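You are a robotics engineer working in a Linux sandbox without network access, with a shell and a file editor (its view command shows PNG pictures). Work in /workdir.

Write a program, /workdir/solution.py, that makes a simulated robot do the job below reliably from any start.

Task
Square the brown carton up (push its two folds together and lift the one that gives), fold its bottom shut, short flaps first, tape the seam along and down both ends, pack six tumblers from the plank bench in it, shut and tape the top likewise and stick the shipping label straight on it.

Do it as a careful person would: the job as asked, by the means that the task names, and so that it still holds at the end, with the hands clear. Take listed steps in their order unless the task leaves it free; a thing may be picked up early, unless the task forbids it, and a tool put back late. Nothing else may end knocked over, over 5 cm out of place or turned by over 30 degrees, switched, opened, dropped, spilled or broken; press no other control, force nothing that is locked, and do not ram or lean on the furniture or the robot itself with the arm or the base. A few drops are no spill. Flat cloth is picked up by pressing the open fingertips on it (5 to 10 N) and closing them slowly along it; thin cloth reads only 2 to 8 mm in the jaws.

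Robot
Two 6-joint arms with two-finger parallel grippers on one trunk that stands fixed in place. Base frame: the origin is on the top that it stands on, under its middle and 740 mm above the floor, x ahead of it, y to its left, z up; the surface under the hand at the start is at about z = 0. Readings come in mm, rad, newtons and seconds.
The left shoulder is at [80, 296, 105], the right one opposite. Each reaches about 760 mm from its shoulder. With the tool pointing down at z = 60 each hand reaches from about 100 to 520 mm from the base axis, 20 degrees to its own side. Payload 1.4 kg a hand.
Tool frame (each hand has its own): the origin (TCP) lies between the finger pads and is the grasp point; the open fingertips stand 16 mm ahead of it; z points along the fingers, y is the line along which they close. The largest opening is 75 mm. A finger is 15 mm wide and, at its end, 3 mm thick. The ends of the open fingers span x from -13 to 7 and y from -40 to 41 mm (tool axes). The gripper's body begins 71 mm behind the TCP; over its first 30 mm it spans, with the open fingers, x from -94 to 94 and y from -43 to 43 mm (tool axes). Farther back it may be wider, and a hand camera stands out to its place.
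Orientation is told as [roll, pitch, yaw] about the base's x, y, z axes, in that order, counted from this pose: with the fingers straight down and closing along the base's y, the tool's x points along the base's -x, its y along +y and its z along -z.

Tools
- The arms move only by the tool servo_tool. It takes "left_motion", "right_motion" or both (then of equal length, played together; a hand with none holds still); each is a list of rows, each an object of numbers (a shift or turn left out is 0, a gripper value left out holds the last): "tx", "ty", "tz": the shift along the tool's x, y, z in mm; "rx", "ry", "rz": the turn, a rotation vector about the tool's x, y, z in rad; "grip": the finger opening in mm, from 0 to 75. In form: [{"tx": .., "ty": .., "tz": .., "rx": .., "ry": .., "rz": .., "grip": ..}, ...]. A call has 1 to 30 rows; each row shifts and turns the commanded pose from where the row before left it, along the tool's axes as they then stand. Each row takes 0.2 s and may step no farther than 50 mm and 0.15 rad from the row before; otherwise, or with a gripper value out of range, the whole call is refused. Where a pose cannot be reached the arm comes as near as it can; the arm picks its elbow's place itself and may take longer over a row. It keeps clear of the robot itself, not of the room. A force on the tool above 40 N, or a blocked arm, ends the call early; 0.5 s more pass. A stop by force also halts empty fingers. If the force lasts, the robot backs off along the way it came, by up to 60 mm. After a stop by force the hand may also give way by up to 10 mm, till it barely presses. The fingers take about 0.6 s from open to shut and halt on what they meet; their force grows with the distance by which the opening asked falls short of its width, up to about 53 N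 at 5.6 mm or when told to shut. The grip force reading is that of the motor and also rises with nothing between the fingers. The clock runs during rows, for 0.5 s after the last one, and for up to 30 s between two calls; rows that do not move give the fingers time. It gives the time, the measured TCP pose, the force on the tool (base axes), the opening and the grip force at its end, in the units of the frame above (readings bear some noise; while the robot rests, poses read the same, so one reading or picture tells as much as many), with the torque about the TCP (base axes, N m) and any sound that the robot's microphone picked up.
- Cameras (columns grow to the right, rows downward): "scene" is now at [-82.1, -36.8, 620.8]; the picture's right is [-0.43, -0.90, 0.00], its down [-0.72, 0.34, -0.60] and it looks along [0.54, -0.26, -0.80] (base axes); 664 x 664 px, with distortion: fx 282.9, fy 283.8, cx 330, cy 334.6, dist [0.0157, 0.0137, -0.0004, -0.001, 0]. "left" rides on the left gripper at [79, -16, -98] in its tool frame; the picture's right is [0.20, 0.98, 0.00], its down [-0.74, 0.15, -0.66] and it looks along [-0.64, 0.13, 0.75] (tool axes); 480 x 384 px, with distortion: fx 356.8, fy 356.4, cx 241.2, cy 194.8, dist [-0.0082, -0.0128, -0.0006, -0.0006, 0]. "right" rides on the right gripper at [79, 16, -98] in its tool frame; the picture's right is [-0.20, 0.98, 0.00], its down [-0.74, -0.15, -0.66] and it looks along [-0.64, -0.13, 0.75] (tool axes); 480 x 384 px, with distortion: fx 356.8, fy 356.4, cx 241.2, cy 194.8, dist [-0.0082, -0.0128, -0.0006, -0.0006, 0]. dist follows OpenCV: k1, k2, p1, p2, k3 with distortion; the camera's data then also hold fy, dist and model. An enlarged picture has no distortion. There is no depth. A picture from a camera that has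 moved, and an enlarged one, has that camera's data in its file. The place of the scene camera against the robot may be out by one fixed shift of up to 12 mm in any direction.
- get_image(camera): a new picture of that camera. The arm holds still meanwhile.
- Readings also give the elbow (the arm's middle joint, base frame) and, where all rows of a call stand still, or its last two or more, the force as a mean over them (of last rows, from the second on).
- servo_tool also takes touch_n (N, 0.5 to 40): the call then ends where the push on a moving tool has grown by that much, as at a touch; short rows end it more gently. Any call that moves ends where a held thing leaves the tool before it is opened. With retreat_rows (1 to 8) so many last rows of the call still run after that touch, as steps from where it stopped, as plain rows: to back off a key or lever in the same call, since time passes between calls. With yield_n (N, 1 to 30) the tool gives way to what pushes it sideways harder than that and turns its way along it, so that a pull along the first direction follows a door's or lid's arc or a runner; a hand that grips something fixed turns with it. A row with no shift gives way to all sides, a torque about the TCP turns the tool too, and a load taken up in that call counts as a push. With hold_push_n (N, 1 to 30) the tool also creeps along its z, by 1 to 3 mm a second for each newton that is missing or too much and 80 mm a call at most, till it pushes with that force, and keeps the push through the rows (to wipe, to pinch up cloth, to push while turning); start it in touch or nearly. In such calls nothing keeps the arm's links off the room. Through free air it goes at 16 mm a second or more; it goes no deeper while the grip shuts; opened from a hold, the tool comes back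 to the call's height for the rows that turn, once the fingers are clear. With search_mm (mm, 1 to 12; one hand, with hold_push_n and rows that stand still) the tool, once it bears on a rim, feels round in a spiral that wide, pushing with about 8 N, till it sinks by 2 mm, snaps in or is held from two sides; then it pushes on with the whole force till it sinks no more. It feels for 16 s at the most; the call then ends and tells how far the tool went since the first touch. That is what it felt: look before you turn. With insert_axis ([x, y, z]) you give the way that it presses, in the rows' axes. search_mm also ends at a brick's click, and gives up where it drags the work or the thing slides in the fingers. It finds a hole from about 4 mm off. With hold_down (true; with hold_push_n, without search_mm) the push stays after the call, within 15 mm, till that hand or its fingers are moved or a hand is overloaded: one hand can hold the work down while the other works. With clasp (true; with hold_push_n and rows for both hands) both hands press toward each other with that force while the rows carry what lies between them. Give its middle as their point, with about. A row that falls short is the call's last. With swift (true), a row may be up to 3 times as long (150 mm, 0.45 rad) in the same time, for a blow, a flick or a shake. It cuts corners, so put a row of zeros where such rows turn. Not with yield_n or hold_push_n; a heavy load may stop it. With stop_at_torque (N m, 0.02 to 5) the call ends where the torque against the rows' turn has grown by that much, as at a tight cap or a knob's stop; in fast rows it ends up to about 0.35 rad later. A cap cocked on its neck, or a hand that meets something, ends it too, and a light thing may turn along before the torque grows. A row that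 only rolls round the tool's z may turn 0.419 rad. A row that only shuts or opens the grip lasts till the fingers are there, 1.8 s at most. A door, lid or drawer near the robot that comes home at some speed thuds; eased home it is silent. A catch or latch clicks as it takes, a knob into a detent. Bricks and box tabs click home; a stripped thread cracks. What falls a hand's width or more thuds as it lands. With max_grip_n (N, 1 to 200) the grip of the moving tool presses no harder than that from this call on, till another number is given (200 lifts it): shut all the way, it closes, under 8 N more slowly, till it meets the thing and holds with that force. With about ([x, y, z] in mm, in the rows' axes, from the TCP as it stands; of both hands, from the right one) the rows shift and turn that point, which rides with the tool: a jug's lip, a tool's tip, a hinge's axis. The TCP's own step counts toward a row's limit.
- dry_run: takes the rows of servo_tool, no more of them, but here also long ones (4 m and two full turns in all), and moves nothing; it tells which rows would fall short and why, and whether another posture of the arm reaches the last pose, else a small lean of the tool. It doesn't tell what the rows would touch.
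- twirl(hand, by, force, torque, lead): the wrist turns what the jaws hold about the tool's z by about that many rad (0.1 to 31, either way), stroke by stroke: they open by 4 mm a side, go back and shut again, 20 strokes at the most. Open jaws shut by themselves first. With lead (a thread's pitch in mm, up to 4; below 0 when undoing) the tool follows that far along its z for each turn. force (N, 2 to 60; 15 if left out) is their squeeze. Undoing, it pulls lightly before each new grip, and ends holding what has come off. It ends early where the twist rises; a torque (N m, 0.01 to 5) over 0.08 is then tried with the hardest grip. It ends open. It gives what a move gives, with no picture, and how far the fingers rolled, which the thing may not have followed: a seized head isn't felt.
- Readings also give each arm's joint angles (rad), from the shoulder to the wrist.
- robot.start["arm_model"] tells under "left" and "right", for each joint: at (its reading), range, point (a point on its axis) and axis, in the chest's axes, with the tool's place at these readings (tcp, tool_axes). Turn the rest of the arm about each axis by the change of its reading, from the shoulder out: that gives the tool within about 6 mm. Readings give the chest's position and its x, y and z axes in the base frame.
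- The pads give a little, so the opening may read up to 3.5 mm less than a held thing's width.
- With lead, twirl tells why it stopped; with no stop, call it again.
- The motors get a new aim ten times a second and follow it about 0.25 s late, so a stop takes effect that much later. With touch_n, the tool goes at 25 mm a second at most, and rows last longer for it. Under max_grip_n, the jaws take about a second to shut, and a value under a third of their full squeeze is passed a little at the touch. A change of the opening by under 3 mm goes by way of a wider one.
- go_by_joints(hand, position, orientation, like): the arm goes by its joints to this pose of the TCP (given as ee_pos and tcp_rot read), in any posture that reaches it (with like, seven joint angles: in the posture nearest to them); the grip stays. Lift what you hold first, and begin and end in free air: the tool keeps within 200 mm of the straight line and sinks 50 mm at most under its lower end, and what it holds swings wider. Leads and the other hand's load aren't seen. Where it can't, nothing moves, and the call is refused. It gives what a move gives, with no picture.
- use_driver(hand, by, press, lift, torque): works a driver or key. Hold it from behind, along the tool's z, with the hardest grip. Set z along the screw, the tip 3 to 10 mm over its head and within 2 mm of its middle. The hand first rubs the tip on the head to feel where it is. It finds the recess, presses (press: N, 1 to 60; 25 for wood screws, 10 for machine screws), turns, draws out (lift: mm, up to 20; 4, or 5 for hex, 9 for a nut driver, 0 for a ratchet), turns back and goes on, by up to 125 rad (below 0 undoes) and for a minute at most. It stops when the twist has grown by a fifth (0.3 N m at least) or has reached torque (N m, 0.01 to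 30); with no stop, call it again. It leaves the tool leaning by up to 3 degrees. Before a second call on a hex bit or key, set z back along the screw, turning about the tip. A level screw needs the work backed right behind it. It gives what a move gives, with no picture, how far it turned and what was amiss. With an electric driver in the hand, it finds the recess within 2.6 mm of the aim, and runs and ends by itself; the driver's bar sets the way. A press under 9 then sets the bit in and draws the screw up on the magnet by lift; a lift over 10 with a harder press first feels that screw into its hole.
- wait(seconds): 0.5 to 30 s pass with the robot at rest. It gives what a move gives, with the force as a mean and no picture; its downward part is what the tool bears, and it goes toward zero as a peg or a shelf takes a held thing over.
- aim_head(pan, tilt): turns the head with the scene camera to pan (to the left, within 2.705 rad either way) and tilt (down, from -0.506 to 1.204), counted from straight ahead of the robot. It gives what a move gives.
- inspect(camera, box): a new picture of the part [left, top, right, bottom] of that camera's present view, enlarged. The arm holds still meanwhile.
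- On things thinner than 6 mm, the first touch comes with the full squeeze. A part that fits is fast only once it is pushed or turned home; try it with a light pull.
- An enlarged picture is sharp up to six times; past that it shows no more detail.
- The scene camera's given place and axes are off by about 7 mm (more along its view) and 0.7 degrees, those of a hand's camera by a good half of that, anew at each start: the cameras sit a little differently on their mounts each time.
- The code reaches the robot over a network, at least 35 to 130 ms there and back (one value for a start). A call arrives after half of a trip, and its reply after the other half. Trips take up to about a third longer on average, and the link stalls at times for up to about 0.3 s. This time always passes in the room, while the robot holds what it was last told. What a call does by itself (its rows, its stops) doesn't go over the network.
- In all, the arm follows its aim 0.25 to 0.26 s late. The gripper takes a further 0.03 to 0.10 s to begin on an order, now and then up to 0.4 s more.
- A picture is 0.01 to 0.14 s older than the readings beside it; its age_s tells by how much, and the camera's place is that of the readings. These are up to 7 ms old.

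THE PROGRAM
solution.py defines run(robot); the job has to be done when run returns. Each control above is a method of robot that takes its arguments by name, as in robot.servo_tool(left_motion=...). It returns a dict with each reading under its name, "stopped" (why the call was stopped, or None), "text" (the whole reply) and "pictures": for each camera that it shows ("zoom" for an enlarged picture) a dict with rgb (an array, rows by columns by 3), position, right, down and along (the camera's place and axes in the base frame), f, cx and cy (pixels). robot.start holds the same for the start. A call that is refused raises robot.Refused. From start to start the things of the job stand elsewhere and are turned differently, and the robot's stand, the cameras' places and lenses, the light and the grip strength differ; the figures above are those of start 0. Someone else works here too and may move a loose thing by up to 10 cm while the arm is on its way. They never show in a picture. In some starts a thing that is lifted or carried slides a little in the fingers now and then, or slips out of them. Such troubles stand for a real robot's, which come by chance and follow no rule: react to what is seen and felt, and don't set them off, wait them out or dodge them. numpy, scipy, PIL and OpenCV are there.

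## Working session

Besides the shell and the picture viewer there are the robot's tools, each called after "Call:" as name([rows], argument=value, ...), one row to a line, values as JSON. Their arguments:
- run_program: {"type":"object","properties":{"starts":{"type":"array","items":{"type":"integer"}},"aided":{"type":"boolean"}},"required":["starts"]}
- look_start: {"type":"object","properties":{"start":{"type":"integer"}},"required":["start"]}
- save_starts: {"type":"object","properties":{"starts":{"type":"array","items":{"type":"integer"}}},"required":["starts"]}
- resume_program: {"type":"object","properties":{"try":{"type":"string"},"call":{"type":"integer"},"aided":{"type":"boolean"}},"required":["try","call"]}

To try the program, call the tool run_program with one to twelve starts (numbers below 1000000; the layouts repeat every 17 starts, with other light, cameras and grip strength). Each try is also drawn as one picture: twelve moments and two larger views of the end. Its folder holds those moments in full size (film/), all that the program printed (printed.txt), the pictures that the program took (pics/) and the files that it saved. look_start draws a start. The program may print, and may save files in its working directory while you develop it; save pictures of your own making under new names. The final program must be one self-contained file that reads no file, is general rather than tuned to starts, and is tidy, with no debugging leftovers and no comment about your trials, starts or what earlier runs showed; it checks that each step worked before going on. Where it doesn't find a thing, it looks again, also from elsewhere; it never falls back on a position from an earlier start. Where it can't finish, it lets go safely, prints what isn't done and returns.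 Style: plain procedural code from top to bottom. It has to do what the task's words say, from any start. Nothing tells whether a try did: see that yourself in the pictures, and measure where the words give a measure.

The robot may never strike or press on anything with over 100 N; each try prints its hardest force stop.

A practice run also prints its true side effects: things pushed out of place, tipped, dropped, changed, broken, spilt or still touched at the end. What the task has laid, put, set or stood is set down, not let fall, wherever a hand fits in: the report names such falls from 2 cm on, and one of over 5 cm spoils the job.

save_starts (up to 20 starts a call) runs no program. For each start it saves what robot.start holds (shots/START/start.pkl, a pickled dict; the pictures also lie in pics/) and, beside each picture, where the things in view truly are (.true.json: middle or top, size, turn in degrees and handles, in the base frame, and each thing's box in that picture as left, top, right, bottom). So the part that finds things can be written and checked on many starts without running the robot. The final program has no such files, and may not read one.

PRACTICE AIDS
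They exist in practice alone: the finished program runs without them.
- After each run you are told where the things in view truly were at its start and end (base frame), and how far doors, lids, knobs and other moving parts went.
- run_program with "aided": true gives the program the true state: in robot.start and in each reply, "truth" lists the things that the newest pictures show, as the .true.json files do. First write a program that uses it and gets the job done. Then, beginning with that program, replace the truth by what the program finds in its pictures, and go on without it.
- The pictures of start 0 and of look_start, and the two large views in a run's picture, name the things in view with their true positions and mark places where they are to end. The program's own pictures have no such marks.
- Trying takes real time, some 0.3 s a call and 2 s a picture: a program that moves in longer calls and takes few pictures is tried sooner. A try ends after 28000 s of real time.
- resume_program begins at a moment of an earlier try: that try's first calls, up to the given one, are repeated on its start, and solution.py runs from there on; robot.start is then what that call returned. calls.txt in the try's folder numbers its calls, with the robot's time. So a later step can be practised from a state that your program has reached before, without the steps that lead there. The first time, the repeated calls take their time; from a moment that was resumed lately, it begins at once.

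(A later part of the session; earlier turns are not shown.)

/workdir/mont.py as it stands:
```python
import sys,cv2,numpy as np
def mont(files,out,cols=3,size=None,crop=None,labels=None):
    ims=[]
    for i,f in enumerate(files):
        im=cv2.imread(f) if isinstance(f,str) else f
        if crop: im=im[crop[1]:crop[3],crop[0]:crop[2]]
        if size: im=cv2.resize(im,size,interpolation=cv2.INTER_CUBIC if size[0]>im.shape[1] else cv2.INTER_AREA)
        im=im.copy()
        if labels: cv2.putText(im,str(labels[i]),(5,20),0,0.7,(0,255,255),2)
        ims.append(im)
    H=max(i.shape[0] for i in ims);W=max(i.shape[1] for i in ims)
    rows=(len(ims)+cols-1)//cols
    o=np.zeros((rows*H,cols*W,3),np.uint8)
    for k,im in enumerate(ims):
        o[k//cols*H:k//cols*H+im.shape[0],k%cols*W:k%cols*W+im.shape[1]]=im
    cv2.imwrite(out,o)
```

View /workdir/v/a.png

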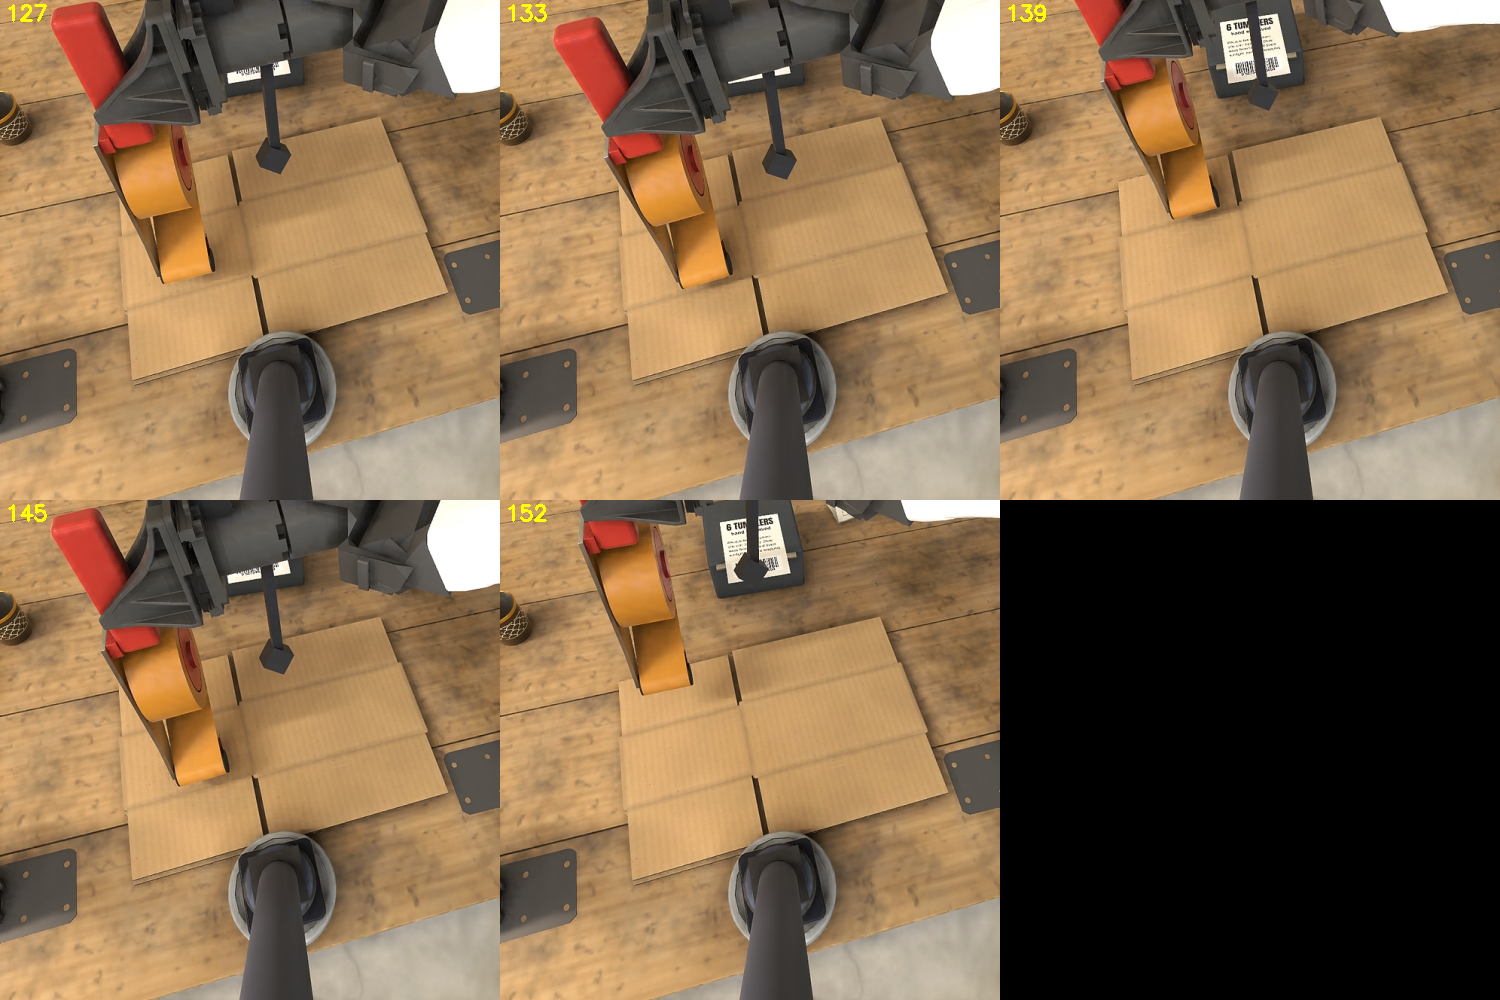

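```bash
cd /workdir; ls; cat build.py; cat dev.py
```

```text
__pycache__
build.py
calib0.py
calib1.py
cam.py
dev.py
devlib.py
e.py
kin.py
mont.py
mot.py
o
pickcal.py
pics
runs
sheet.py
shots
solution.py
src
start0
t.py
t2.py
v
import sys,glob
src=''.join(open(f).read() for f in sorted(glob.glob('/workdir/src/*.py')))
if sys.argv[1]=='final':
    src='\n'.join(l for l in src.split('\n') if '# DEV' not in l)
else:
    src=src.replace('\ndef run(robot)','\ndef final_run(robot)')+'\n'+open('/workdir/dev.py').read()+'\n'+open(sys.argv[1]).read()
compile(src,'solution.py','exec')
open('/workdir/solution.py','w').write(src)
# ---- development harness (never part of the final program)
import pickle, time, json, os, traceback
np.set_printoptions(precision=2, suppress=True, linewidth=220)
DEV = {'calls': 0, 't0': time.time()}
class Counted:
    def __init__(s, robot): s._r = robot; s.start = robot.start; s.Refused = robot.Refused
    def __getattr__(s, name):
        f = getattr(s._r, name)
        def g(**kw):
            DEV['calls'] += 1
            r = f(**kw)
            if name == 'servo_tool':
                with open('log.pkl', 'ab') as o: pickle.dump((DEV['calls'], dict(STATE['command']), {k: v for k, v in r.items() if k != 'pictures'}), o)
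            return r
        return g
def DEV_VIEW(name, view):
    os.makedirs('views', exist_ok=True)
    pickle.dump({k: v for k, v in view.items() if k != 'rgb'} | {'name': name, 'truth': STATE.get('truth'), 'hands': {h: where(h) for h in SIDE}, 'q': {h: ik(h, read_pose(h))[0] for h in SIDE}, 'gaps': {h: gap(h) for h in SIDE}}, open('views/%03d.pkl' % DEV['calls'], 'wb'))
    view['call'] = DEV['calls']
    cv2.imwrite('views/%03d.png' % DEV['calls'], view['rgb'][..., ::-1], [cv2.IMWRITE_PNG_COMPRESSION, 1])
def mark(name):
    pickle.dump(({k: v for k, v in STATE.items() if k != 'robot'}, DEV['calls']), open('mark_%s.pkl' % name, 'wb'))
    print('MARK', name, 'call', DEV['calls'], 'clock', STATE['reading']['clock'], 'real', round(time.time() - DEV['t0']))
def restore(run, name):
    st, DEV['calls'] = pickle.load(open('/workdir/runs/%s/mark_%s.pkl' % (run, name), 'rb'))
    STATE.update(st)
    STATE['reading'] = dict(STATE['reading'])
def show(h, tag=''):
    T = where(h); C = aim(h)
    print(tag, h, 'p', T[:3, 3].round(1), 'p-cmd', (T[:3, 3] - C[:3, 3]).round(1), 'rot', np.degrees(turn_vector(T[:3, :3] @ C[:3, :3].T)).round(1), 'F', force(h), 'gap', gap(h), STATE['reading'][h + '_grip_force'])
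def truth(*keys):
    return [t for t in (STATE.get('truth') or []) if any(k in t['name'] for k in keys)]
def angles():
    short = lambda n: ''.join({'back': 'K', 'bottom': 'b', 'top': 't', 'flap': '', 'wall': ''}.get(w, w[0].upper()) for w in n.split()[2:]) or 'C'
    print('  ', ' '.join(sorted('%s=%s' % (short(t['name']), t.get('now') if 'now' in t else (t.get('centre') or t.get('top'), t.get('yaw'), t.get('tilt'))) for t in truth('brown carton'))).replace('.0,', ',').replace(', ', ','))
def down(yaw=0, tilt=0, az=None):
    az = yaw if az is None else az
    return rz(az) @ ry(-tilt) @ rz(yaw - az) @ TOOL_DOWN
def goto(grips=None, **ps):
    qs = {}
    for h, T in ps.items():
        q = true_joints(h, T); assert reach_margin(h, T) > 0, (h, T, q); qs[h] = q
    return swing(grips, **qs)
def run(robot):
    begin(Counted(robot))
    try:
        experiment()
    except Exception:
        print(traceback.format_exc()[-1200:])
    mark('end')
def dirn(az,t): return vec(np.sin(t)*np.cos(az),np.sin(t)*np.sin(az),-np.cos(t))
def tipped(tip,R): return pose(np.asarray(tip,float)-R@[3,0,16],R)
def hand_pts(h,g=0):
    P=[]
    for s in (1,-1):
        for x,z,th in ((7,16,2),(-4,16,2),(7,-15,7),(-35,-15,7),(7,-40,18),(-62,-42,18),(-92,-58,27),(-92,-70,27),(7,-58,27),(7,-70,27),(-45,-58,27)):
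            P+=[(x,s*g/2,z),(x,s*(g/2+th),z)]
        P+=[(x,s*43,z) for x in (-92,-45,5) for z in (-70,-95)]
    P+=[(-44+30*np.cos(a),30*np.sin(a),z) for a in np.arange(0,6.28,0.785) for z in (-120,-150,-190)]
    cy=-16*SIDE[h]
    P+=[(90+a,cy+b,-116+c) for a,b,c in ((18,0,0),(-18,0,0),(0,15,0),(0,-15,0),(0,0,18),(0,0,-18))]+[(x,cy/2,-123) for x in (10,35,60)]
    return np.array(P,float)
def clear(h,T,g=0):
    P=apply(T,hand_pts(h,g)); q,m=ik(h,T); J=arm_chain(h,q)[1]
    body=P[hand_pts(h,g)[:,2]<-30]
    def seg(a,b):
        t=np.clip((P-a)@(b-a)/((b-a)@(b-a)),0,1); return np.linalg.norm(P-a-t[:,None]*(b-a),axis=1).min()
    return dict(reach=round(m,2),bench=round(body[:,2].min()),base=round(seg(vec(60,300*SIDE[h],0),vec(60,300*SIDE[h],110))-50),upper=round(seg(J[0],J[1])-35),mast=round(seg(vec(0,0,0),vec(0,0,600))-45))
def wedge(az,t,up=1):
    """closing line in the vertical plane of the tilt"""
    a=dirn(az,t); return tool_axes(a,up*Z)
rad=np.radians
def snap(pts=((40,200,0),(300,-220,0),(40,-220,0),(300,200,150))):
    v=look_at(pts); angles(); return v
def tip(h,y=0): return apply(where(h),[3,y,16])
def feel(h,by,n=9,y=0):
    s=move(**{h:shifted(aim(h),by)},step=5,options={'touch_n':n}); print('feel',h,tip(h,y).round(1),bool(s)); return tip(h,y)
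def at(p,R,local): return pose(np.asarray(p,float)-R@np.asarray(local,float),R)
ROLLER=vec(231,-34,0)
def gun_at(p,az,e):
    d=vec(np.cos(az),np.sin(az),0); u=-(np.cos(e)*d+np.sin(e)*Z); w=-np.sin(e)*d+np.cos(e)*Z
    return at(p,np.column_stack([u,w,np.cross(u,w)]),ROLLER)
def wrench(h):
    qc=ik(h,STATE['command'][h])[0]; q=ik(h,read_pose(h))[0]
    return ((q-qc)*STIFFNESS).round(2)
def gunpose(): return where('right')@inverse(STATE['grip'])
def gshow(tag=''):
    G=gunpose(); print(tag,'roller',apply(G,ROLLER).round(1),'elev',np.degrees(np.arcsin(-G[2,0])).round(1),'lean',np.degrees(np.arcsin(G[2,2])).round(1),'F',force('right'),'gap',gap('right'),[l for l in STATE['reading']['text'].split('\n') if 'sound' in l or 'heard' in l])
def gun_cmd(p,az,e,F=(0,0,0)):
    return pushing('right',gun_at(p,az,rad(e))@STATE['grip'],F,apply(inverse(STATE['grip']),ROLLER))
def eye(h,p,target,roll=0):
    """tool pose whose camera sits at p and looks at target; best roll"""
    M=inverse(read_pose(h))@camera_from(STATE['start_pics'][h])['T'] if 0 else CAM_IN_TOOL[h]
    best=None
    for r in np.arange(-3.1,3.1,0.1):
        T=pose(p,tool_axes(np.asarray(target,float)-p,Z+1e-3)@rz(r))@inverse(M); m=reach_margin(h,T); c=clear(h,T,0)
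        sc=min(m,0.4)+0.002*T[2,3] if c['bench']>25 and c['base']>30 and c['upper']>30 and c['mast']>0 and T[2,3]>40 and m>0.05 else -9
        if best is None or sc>best[0]: best=(sc,T)
    assert best[0]>-9
    return best[1]
CAM_IN_TOOL={h:pose((79,-16*s,-98),Rotation.from_matrix(np.array([[0.2*s,0.98,0],[-0.74,0.15*s,-0.66],[-0.64,0.13*s,0.75]]).T).as_matrix()) for h,s in SIDE.items()}
```

```bash
cd /workdir; cat src/a_kin.py src/b_move.py
```

```text
import numpy as np
import cv2
from scipy.optimize import least_squares
from scipy.spatial.transform import Rotation

# ---------------------------------------------------------------- geometry

SIDE = {'left': 1, 'right': -1}
TOOL_DOWN = np.diag([-1.0, 1.0, -1.0])
Q_LOW = np.array([-2.583, -1.536, 0.035, -1.536, 0.035, -2.059])
Q_HIGH = np.array([3.019, 2.059, 3.054, 1.536, 3.107, 2.059])
UPPER_ARM, FOREARM, FOREARM_BEND, WRIST, HAND, CRANK = 264.0, 252.2, 0.2402, 74.0, 166.3, 44.0
X, Y, Z = np.eye(3)


def vec(*values):
    return np.array(values, float)


def unit(v):
    return np.asarray(v, float) / np.linalg.norm(v)


def wrap(angle):
    return (angle + np.pi) % (2 * np.pi) - np.pi


def rx(a):
    c, s = np.cos(a), np.sin(a)
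    return np.array([[1, 0, 0], [0, c, -s], [0, s, c]])


def ry(a):
    c, s = np.cos(a), np.sin(a)
    return np.array([[c, 0, s], [0, 1, 0], [-s, 0, c]])


def rz(a):
    c, s = np.cos(a), np.sin(a)
    return np.array([[c, -s, 0], [s, c, 0], [0, 0, 1]])


def turn_matrix(rotvec):
    return cv2.Rodrigues(np.asarray(rotvec, float))[0]


def turn_vector(R):
    return Rotation.from_matrix(R).as_rotvec()


def pose(position=(0, 0, 0), R=None):
    T = np.eye(4)
    T[:3, 3] = position
    if R is not None:
        T[:3, :3] = R
    return T


def inverse(T):
    return pose(-T[:3, :3].T @ T[:3, 3], T[:3, :3].T)


def apply(T, points):
    return np.asarray(points, float) @ T[:3, :3].T + T[:3, 3]


def shifted(T, by):
    return pose(T[:3, 3] + by, T[:3, :3])


def tool_axes(along, closing):
    """Tool orientation from the fingers' direction and their closing line."""
    z = unit(along)
    y = unit(closing - np.dot(closing, z) * z)
    return np.column_stack([np.cross(y, z), y, z])


def arm_chain(hand, q):
    """Tool pose and the shoulder, elbow and two wrist points for joint angles q."""
    s = -SIDE[hand]
    swing = rz(s * q[0])
    shoulder = vec(60, 300 * SIDE[hand], 105.1) + 20 * swing[:, 0]
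    elbow = shoulder + UPPER_ARM * swing @ ry(q[1])[:, 2]
    knuckle = elbow + FOREARM * swing @ ry(q[1] + q[2] - FOREARM_BEND)[:, 2]
    B = swing @ ry(q[1] + q[2] + q[3])
    wrist = knuckle + WRIST * B[:, 2]
    R = B @ rx(s * (q[4] - np.pi / 2)) @ rz(s * q[5])
    return pose(wrist + R @ [CRANK, 0, HAND], R), np.array([shoulder, elbow, knuckle, wrist])


def fk(hand, q):
    return arm_chain(hand, q)[0]


def ik(hand, T):
    """Joint angles for a tool pose, and their least distance from a limit (below 0: out of reach)."""
    s = -SIDE[hand]
    w = T[:3, 3] - T[:3, :3] @ [CRANK, 0, HAND] - [60, 300 * SIDE[hand], 105.1]
    swing = np.arctan2(w[1], w[0])
    M = rz(-swing) @ T[:3, :3]
    side, pitch = -np.arcsin(np.clip(M[1, 2], -1, 1)), np.arctan2(M[0, 2], M[2, 2])
    N = (ry(pitch) @ rx(side)).T @ M
    u, v = np.hypot(w[0], w[1]) - 20 - WRIST * np.sin(pitch), w[2] - WRIST * np.cos(pitch)
    c = (u * u + v * v - UPPER_ARM ** 2 - FOREARM ** 2) / (2 * UPPER_ARM * FOREARM)
    bend = np.arccos(np.clip(c, -1, 1))
    q2 = np.arctan2(u, v) - np.arctan2(FOREARM * np.sin(bend), UPPER_ARM + FOREARM * np.cos(bend))
    q3 = bend + FOREARM_BEND
    q = vec(s * swing, q2, q3, wrap(pitch - q2 - q3), np.pi / 2 + s * side, s * np.arctan2(N[1, 0], N[0, 0]))
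    return q, min((q - Q_LOW).min(), (Q_HIGH - q).min(), 4 * (1 - c))


def gravity_load(hand, q):
    """Rough torque (N m) that the arm's own weight puts on each joint."""
    T, (shoulder, elbow, knuckle, wrist) = arm_chain(hand, q)
    places = np.array([(shoulder + elbow) / 2, (elbow + knuckle) / 2, (knuckle + wrist) / 2, wrist,
                       wrist + T[:3, :3] @ [5, 0, 80]])
    weights = 9.81e-3 * vec(1.2, 1.0, 0.45, 0.4, 0.7)
    swing = rz(-SIDE[hand] * q[0])
    load = np.zeros(6)
    for joint, first, point in ((1, 0, shoulder), (2, 1, elbow), (3, 2, knuckle)):
        load[joint] = weights[first:] @ ((places[first:] - point) @ swing[:, 0])
    return load


# ---------------------------------------------------------------- moving

STATE = {}
STIFFNESS = vec(80, 80, 80, 10.5, 10.5, 10.5)


class Trouble(Exception):
    """A step of the job could not be done."""


def begin(robot):
    STATE.update(robot=robot, reading=robot.start, scene_fix=np.eye(4),
                 sag=np.zeros(6), load={h: (0, None) for h in SIDE},
                 offset={h: np.zeros(6) for h in SIDE}, shift={h: np.zeros(3) for h in SIDE},
                 mount={h: np.eye(4) for h in SIDE})
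    STATE['command'] = {h: read_pose(h) for h in SIDE}


def read_joints(hand, reading=None):
    return np.delete((reading or STATE['reading'])[hand + '_joint angles'], 2)


def read_pose(hand, reading=None):
    reading = reading or STATE['reading']
    R = Rotation.from_euler('xyz', reading[hand + '_tcp_rot']).as_matrix() @ TOOL_DOWN
    return pose(reading[hand + '_ee_pos'], R)


def joint_error(hand, q):
    return STATE['offset'][hand] + STATE['sag'] * gravity_load(hand, q)


def to_true(hand, T):
    """Where the tool truly is when it reads T."""
    q = ik(hand, T)[0]
    return true_pose(hand, q + joint_error(hand, q))


def true_pose(hand, q):
    return shifted(fk(hand, q), STATE['shift'][hand])


def true_joints(hand, T):
    return ik(hand, shifted(T, -STATE['shift'][hand]))[0]


def motor_joints(hand, T):
    q = true_joints(hand, T)
    return q - joint_error(hand, q - joint_error(hand, q)) + load_lead(hand, q)


def load_lead(hand, q):
    """How far the motors' aims must lead for the joints to bear what the hand carries."""
    weight, centre = STATE['load'][hand]
    return 1e-3 * weight * jacobian(hand, q, centre)[2] / STIFFNESS if weight else np.zeros(6)


def where(hand):
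    return to_true(hand, read_pose(hand))


def aim(hand):
    told = ik(hand, STATE['command'][hand])[0]
    q = told + joint_error(hand, told)
    for _ in range(3):
        read = told - load_lead(hand, q)
        q = read + joint_error(hand, read)
    return true_pose(hand, q)


def jacobian(hand, q, point):
    """How a point of the tool shifts (mm) and how the tool turns for each joint."""
    T = fk(hand, q)
    others = [fk(hand, q + 1e-4 * step) for step in np.eye(6)]
    return np.array([np.r_[apply(U, point) - apply(T, point), turn_vector(U[:3, :3] @ T[:3, :3].T)]
                     for U in others]).T / 1e-4


def pushing(hand, T, push, point=(3, 0, 16)):
    """The pose to ask for so that the soft arm, held at T, pushes with that force (N) at a point of the tool."""
    q = true_joints(hand, T)
    return true_pose(hand, q + 1e-3 * jacobian(hand, q, point)[:3].T @ np.asarray(push, float) / STIFFNESS)


def force(hand):
    return vec(*STATE['reading'][hand + '_force'])


def gap(hand):
    return STATE['reading'][hand + '_finger_gap']


def reach_margin(hand, T):
    q, margin = ik(hand, shifted(T, -STATE['shift'][hand]))
    q = q - STATE['offset'][hand]
    return min(margin, (q - Q_LOW).min(), (Q_HIGH - q).min())


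def apart(A, B):
    """Distance (mm) and angle (rad) between two poses."""
    cosine = (np.trace(A[:3, :3].T @ B[:3, :3]) - 1) / 2
    return np.linalg.norm(A[:3, 3] - B[:3, 3]), np.arccos(np.clip(cosine, -1, 1))


def between(A, B, share):
    turn = turn_vector(A[:3, :3].T @ B[:3, :3])
    return pose(A[:3, 3] + share * (B[:3, 3] - A[:3, 3]), A[:3, :3] @ turn_matrix(share * turn))


def play(paths, grips=None, **options):
    """Runs the hands through equally long lists of true poses, a row each. Gives the reason of a stop."""
    count = len(next(iter(paths.values())))
    for first in range(0, count, 30):
        motions = {}
        for hand, path in paths.items():
            rows = []
            for T in path[first:first + 30]:
                goal = fk(hand, motor_joints(hand, T))
                step = inverse(STATE['command'][hand]) @ goal
                row = dict(zip(('tx', 'ty', 'tz', 'rx', 'ry', 'rz'),
                               map(float, [*step[:3, 3], *turn_vector(step[:3, :3])])))
                if grips and hand in grips:
                    row['grip'] = float(grips[hand])
                rows.append(row)
                STATE['command'][hand] = goal
            motions[hand + '_motion'] = rows
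        reading = STATE['reading'] = STATE['robot'].servo_tool(**motions, **options)
        stop = reading['stopped'] or ('out of reach' if 'out of reach' in reading['text'] else None)
        if stop:
            print('   STOP', [l[:150] for l in reading['text'].split('\n') if ('stopped' in l and 'as was asked' not in l) or 'out of reach' in l])  # DEV
            for hand in paths:
                STATE['command'][hand] = read_pose(hand)
            return stop
    return None


def move(step=30.0, turn=0.11, grips=None, options=None, **goals):
    """Straight lines through true poses; lists for two hands are passed point by point together."""
    goals = {h: g if isinstance(g, list) else [g] for h, g in goals.items()}
    last = {h: aim(h) for h in goals}
    paths = {h: [] for h in goals}
    for k in range(max(map(len, goals.values()))):
        ends = {h: g[min(k, len(g) - 1)] for h, g in goals.items()}
        spans = np.array([apart(last[h], ends[h]) for h in goals])
        count = max(1, int(np.ceil((spans / [step, turn]).max() - 1e-6)))
        for h in goals:
            paths[h] += [between(last[h], ends[h], (i + 1) / count) for i in range(count)]
        last = ends
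    for h, path in paths.items():
        if min(reach_margin(h, T) for T in path) < 0:
            raise Trouble('the %s hand cannot reach along its way' % h)
    return play(paths, grips, **(options or {}))


def joint_path(hand, waypoints, step=42.0):
    path = []
    for qa, qb in zip(waypoints, waypoints[1:]):
        probes = [true_pose(hand, qa + (qb - qa) * k / 8) for k in range(9)]
        spans = np.array([apart(A, B) for A, B in zip(probes, probes[1:])])
        count = max(1, int(np.ceil(8 * (spans / [step, step / 320]).max())))
        path += [true_pose(hand, qa + (qb - qa) * (k + 1) / count) for k in range(count)]
    return path


def swing(grips=None, **goals):
    """Moves by the joints to true joint angles."""
    paths = {h: joint_path(h, [true_joints(h, aim(h)), np.asarray(q, float)]) for h, q in goals.items()}
    count = max(map(len, paths.values()))
    return play({h: p + p[-1:] * (count - len(p)) for h, p in paths.items()}, grips)


def set_grip(hand, opening, **options):
    play({hand: [aim(hand)]}, {hand: opening}, **options)
    return gap(hand)
```

```bash
cd /workdir; cat src/c_cam.py src/d_cal.py; ls runs; cat o sheet.py devlib.py
```

```text
# ---------------------------------------------------------------- cameras

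def camera_from(picture):
    """A picture with its camera's pose as told by the robot."""
    return {'rgb': picture['rgb'], 'dist': np.array(picture.get('dist', np.zeros(5)), float),
            'K': np.array([[picture['f'], 0, picture['cx']], [0, picture.get('fy', picture['f']), picture['cy']], [0, 0, 1]]),
            'T': pose(picture['position'], Rotation.from_matrix(
                np.column_stack([picture['right'], picture['down'], picture['along']])).as_matrix())}


def look(name, box=None):
    """A new picture (enlarged if a box is given) with the calibrated pose of its camera."""
    if box is None:
        reading = STATE['robot'].get_image(camera=name)
    else:
        reading = STATE['robot'].inspect(camera=name, box=[float(b) for b in box])
    view = camera_from(reading['pictures'][name if box is None else 'zoom'])
    if name == 'scene':
        view['T'] = view['T'] @ STATE['scene_fix']
    else:
        view['in_tool'] = inverse(read_pose(name)) @ view['T'] @ STATE['mount'][name]
        view['T'] = where(name) @ view['in_tool']
    STATE['truth'] = reading.get('truth')  # DEV
    DEV_VIEW(name, view)  # DEV
    return view


def project(view, points):
    c = apply(inverse(view['T']), points)
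    x, y = c[..., 0] / np.maximum(c[..., 2], 1e-3), c[..., 1] / np.maximum(c[..., 2], 1e-3)
    k1, k2, p1, p2, k3 = view['dist']
    if view['dist'].any():
        x, y = np.clip(x, -3, 3), np.clip(y, -3, 3)
        r2 = np.minimum(x * x + y * y, 3.5)
        g = 1 + r2 * (k1 + r2 * (k2 + r2 * k3))
        x, y = x * g + 2 * p1 * x * y + p2 * (r2 + 2 * x * x), y * g + p1 * (r2 + 2 * y * y) + 2 * p2 * x * y
    K = view['K']
    return np.stack([K[0, 0] * x + K[0, 2], K[1, 1] * y + K[1, 2]], -1)


def camera_rays(view, pixels):
    flat = cv2.undistortPoints(np.asarray(pixels, float).reshape(-1, 1, 2), view['K'], view['dist']).reshape(-1, 2)
    return np.column_stack([flat, np.ones(len(flat))])


def hit_level(T, rays, z=0.0):
    d = rays @ T[:3, :3].T
    return T[:3, 3] + d * ((z - T[2, 3]) / np.minimum(d[:, 2], -1e-6))[:, None]


def on_level(view, pixels, z=0.0):
    return hit_level(view['T'], camera_rays(view, pixels), z)


def sample(view, points, image=None):
    """The picture's values at points in space, and whether they lie in it."""
    image = view['rgb'] if image is None else image
    uv = project(view, points).astype(np.float32)
    inside = (uv >= 0).all(-1) & (uv[..., 0] <= image.shape[1] - 1) & (uv[..., 1] <= image.shape[0] - 1)
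    return cv2.remap(image, uv[..., 0], uv[..., 1], cv2.INTER_LINEAR, borderMode=cv2.BORDER_REPLICATE), inside


def level_grid(x0, x1, y0, y1, cell, z=0.0):
    """Points of a level plane, laid out as seen from above with x up and y to the left."""
    xs, ys = np.meshgrid(np.arange(x1, x0, -cell), np.arange(y1, y0, -cell), indexing='ij')
    return np.stack([xs, ys, np.full(xs.shape, float(z))], -1)


def look_at(points, margin=12, least=110):
    """An enlarged scene picture that holds these points."""
    whole = STATE['overview']
    uv = project(whole, points).reshape(-1, 2)
    size = whole['rgb'].shape[0]
    side = min(size, max(least, np.ptp(uv, axis=0).max() + 2 * margin))
    corner = np.clip((uv.min(0) + uv.max(0) - side) / 2, 0, size - side)
    return look('scene', [*corner, *(corner + side)])


def bench_features(view, grid):
    """Features of the bench's grain: their places on the bench and their descriptors."""
    image, inside = sample(view, grid)
    grey = np.log(cv2.cvtColor(image, cv2.COLOR_RGB2GRAY).astype(np.float32) + 10)
    grey = cv2.GaussianBlur(grey, (0, 0), 1.2) - cv2.GaussianBlur(grey, (0, 0), 15)
    soft = cv2.GaussianBlur(image, (0, 0), 3).astype(np.float32)
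    brown = soft[..., 0] > 1.3 * soft[..., 2] + 5
    mask = cv2.erode((inside & brown).astype(np.uint8), np.ones((13, 13), np.uint8))
    keys, descriptors = cv2.SIFT_create(contrastThreshold=0.02).detectAndCompute(
        np.clip(128 + 500 * grey, 0, 255).astype(np.uint8), mask)
    if descriptors is None:
        return np.zeros((0, 3)), np.zeros((0, 128), np.float32)
    at = np.array([k.pt for k in keys])
    return grid[0, 0] + at[:, 1:] * (grid[1, 0] - grid[0, 0]) + at[:, :1] * (grid[0, 1] - grid[0, 0]), descriptors


def match_features(a, b, within):
    """Pairs of bench points from two feature sets that agree on one plane."""
    if min(len(a[0]), len(b[0])) < 10:
        return None
    near = np.zeros((len(a[0]), len(b[0])), np.uint8)
    for i, place in enumerate(a[0]):
        near[i] = np.abs(b[0][:, :2] - place[:2]).max(1) < within
    pairs = np.array([(m[0].queryIdx, m[0].trainIdx) for m in cv2.BFMatcher().knnMatch(a[1], b[1], 2, near)
                      if m and m[0].distance < (0.75 * m[1].distance if len(m) == 2 else 260)])
    if len(pairs) < 20:
        return None
    pa, pb = a[0][pairs[:, 0]], b[0][pairs[:, 1]]
    good = cv2.findHomography(pa[:, :2], pb[:, :2], cv2.RANSAC, 2.0)[1].ravel() > 0
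    return (pa[good], pb[good]) if good.sum() >= 20 else None


# ---------------------------------------------------------------- calibration

HOME = vec(0.0, 0.44, 1.3, 1.42, 1.57, 0.0)
PARKED = vec(0.15, -0.55, 1.2, 1.1, 1.57, 0.0)
HEAD = (-0.25, 1.0)
BENCH_TILES = [(60, 300, -330, -10), (60, 300, -10, 310), (300, 580, -330, -10), (300, 580, -10, 310)]
CALIBRATION_POSES = [(0.87, -0.13, 1.78, 1.4, 1.6, -1.68), (1.03, -0.46, 1.81, 1.09, 2.15, -1.8),
                     (1.05, -0.31, 2.24, 0.61, 2.28, -1.49), (1.49, 0.29, 1.46, 1.38, 2.34, -1.82),
                     (1.2, -0.1, 1.8, 1.2, 2.0, -0.7), (0.9, -0.2, 1.9, 1.35, 1.5, 0.2),
                     (0.78, 0.47, 1.44, 1.4, 0.82, 1.14), (1.0, 0.16, 1.28, 1.34, 1.66, 1.82),
                     (0.5, -0.46, 2.17, 0.5, 0.81, 1.83), (0.39, -0.01, 1.91, 1.26, 0.99, 1.79)]


def calibrated_poses(x, scene_T, hand_views):
    """The cameras' poses for a guess x of all errors, each in units of its usual size."""
    fix = {'scene_fix': pose(9 * x[:3], turn_matrix(0.01 * x[3:6])), 'offset': {}, 'shift': {}, 'mount': {},
           'sag': 0.003 * np.r_[0, 0.4 + 0.6 * x[6], 1.5 + x[7], 1.5 + 2 * x[8], 0, 0]}
    for hand, own in (('left', x[9:24]), ('right', x[24:39])):
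        fix['offset'][hand] = own[:6] * [0.02, 0.02, 0.025, 0.06, 0.04, 0.04]
        fix['mount'][hand] = pose(3 * own[6:9], turn_matrix(0.006 * own[9:12]))
        fix['shift'][hand] = 6 * own[12:] + (fk(hand, HOME) - fk(hand, HOME + fix['offset'][hand]))[:3, 3]
    poses = []
    for view in hand_views:
        hand = view['hand']
        tool = fk(hand, view['q'] + fix['offset'][hand] + fix['sag'] * view['load'])
        poses.append(shifted(tool, fix['shift'][hand]) @ view['in_tool'] @ fix['mount'][hand])
    return fix, scene_T @ fix['scene_fix'], poses


def calibration_errors(x, scene_T, hand_views):
    _, scene, poses = calibrated_poses(x, scene_T, hand_views)
    errors = []
    for view, T in zip(hand_views, poses):
        seen = apply(inverse(T), hit_level(scene, view['scene_rays']))
        errors.append((seen[:, :2] / seen[:, 2:] - view['rays'][:, :2] / view['rays'][:, 2:]).ravel() * 350)
    return np.concatenate(errors)


def solve_calibration(tiles, hand_views):
    scene_T, x = tiles[0]['T'], np.zeros(39)
    grid = level_grid(40, 580, -350, 330, 1.0)
    for within, scales in ((110, (10, 2)), (6, (1.5,))):
        _, scene, poses = calibrated_poses(x, scene_T, hand_views)
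        places, descriptors = [], []
        for tile, (x0, x1, y0, y1) in zip(tiles, BENCH_TILES):
            found = bench_features(tile | {'T': scene}, level_grid(x0 - 15, x1 + 15, y0 - 15, y1 + 15, 1.0))
            own = ((found[0][:, :2] >= [x0, y0]) & (found[0][:, :2] < [x1, y1])).all(1)
            places.append(found[0][own])
            descriptors.append(found[1][own])
        bench = np.vstack(places), np.vstack(descriptors)
        useful = []
        for view, T in zip(hand_views, poses):
            pairs = match_features(bench_features(view | {'T': T}, grid), bench, within)
            if pairs is not None:
                some = np.linspace(0, len(pairs[0]) - 1, min(50, len(pairs[0]))).astype(int)
                useful.append(view | {'rays': apply(inverse(T), pairs[0][some]),
                                      'scene_rays': apply(inverse(scene), pairs[1][some])})
        if min(sum(v['hand'] == hand for v in useful) for hand in SIDE) < 5:
            raise Trouble('the hand cameras do not make out the bench')
        for scale in scales:
            def cost(x):
                e = calibration_errors(x, scene_T, useful)
                return np.r_[np.sign(e) * scale * np.sqrt(np.log1p((e / scale) ** 2)) / 3, x]
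            x = least_squares(cost, x, max_nfev=12).x
        spread = np.median(np.abs(calibration_errors(x, scene_T, useful)))
        print('calibration', len(useful), spread, x.round(1))  # DEV
    if spread > 2:
        raise Trouble('the cameras do not agree with the arms')
    return calibrated_poses(x, scene_T, hand_views)[0]


def calibrate():
    """Finds the joints' offsets and the cameras' true places from the bench's grain, seen by all cameras."""
    swing(left=PARKED, right=PARKED)
    STATE['robot'].aim_head(pan=HEAD[0], tilt=HEAD[1])
    overview = STATE['overview'] = look('scene')
    tiles = [look_at(level_grid(x0 - 15, x1 + 15, y0 - 15, y1 + 15, 10)) for x0, x1, y0, y1 in BENCH_TILES]
    hand_views = []
    for hand in SIDE:
        for goal in CALIBRATION_POSES:
            swing(**{hand: goal})
            q = ik(hand, read_pose(hand))[0]
            hand_views.append(look(hand) | {'hand': hand, 'q': q, 'load': gravity_load(hand, q)})
        swing(**{hand: PARKED})
    STATE.update(solve_calibration(tiles, hand_views))
    overview['T'] = overview['T'] @ STATE['scene_fix']
002_start1
003_start9
004_start9
005_start0
005_start12
005_start13
005_start2
005_start6
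005_start7
006_start12
006_start13
007_start13
008_start2
009_start2
010_start2
011_start2
012_start2
013_start2
014_start2
015_start2
016_start2
017_start2
018_start2
019_start2
020_start2
021_start2
022_start2
023_start2
024_start2
#!/bin/bash
d=$(ls -d /workdir/runs/* | tail -1); echo $d; grep -v '^$' $d/printed.txt | cut -c1-${1:-330}
# usage: sheet.py run first last cols size
import sys,glob,cv2
from mont import mont
d=sorted(glob.glob(f'/workdir/runs/{sys.argv[1]}*'))[-1]
a=sys.argv[2]; cols=int(sys.argv[3]); sz=int(sys.argv[4])
fs=sorted(glob.glob(d+'/views/*.png'),key=lambda f:int(f.split('/')[-1].split('.')[0]))
num=lambda f:int(f.split('/')[-1].split('.')[0])
if a.startswith('last'): fs=fs[-int(a[4:]):]
elif '-' in a: lo,hi=map(int,a.split('-')); fs=[f for f in fs if lo<=num(f)<=hi]
else: fs=[f for f in fs if num(f) in map(int,a.split(','))]
ims=[]
for f in fs:
    im=cv2.imread(f); k=sz/im.shape[1]; ims.append(cv2.resize(im,None,fx=k,fy=k,interpolation=cv2.INTER_AREA if k<1 else cv2.INTER_CUBIC))
mont(ims,'/workdir/v/a.png',cols,labels=[num(f) for f in fs]); print(len(fs),'pictures')
import glob,pickle,sys
exec(''.join(open(f).read() for f in sorted(glob.glob('/workdir/src/*.py'))))
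np.set_printoptions(precision=2,suppress=True,linewidth=220)
from mont import mont
def rundir(r): return sorted(glob.glob(f'/workdir/runs/{r}*'))[-1]
def loadview(run,n):
    d=rundir(run); v=pickle.load(open(f'{d}/views/{n:03d}.pkl','rb'))
    v['rgb']=cv2.imread(f'{d}/views/{n:03d}.png')[...,::-1].copy(); return v
def viewlist(run): return sorted(int(f.split('/')[-1][:-4]) for f in glob.glob(rundir(run)+'/views/*.pkl'))
def down(yaw=0, tilt=0, az=None):
    az = yaw if az is None else az
    return rz(az) @ ry(-tilt) @ rz(yaw - az) @ TOOL_DOWN
def logs(run):
    out=[]
    with open(rundir(run)+'/log.pkl','rb') as f:
        while True:
            try: out.append(pickle.load(f))
            except EOFError: return out
```

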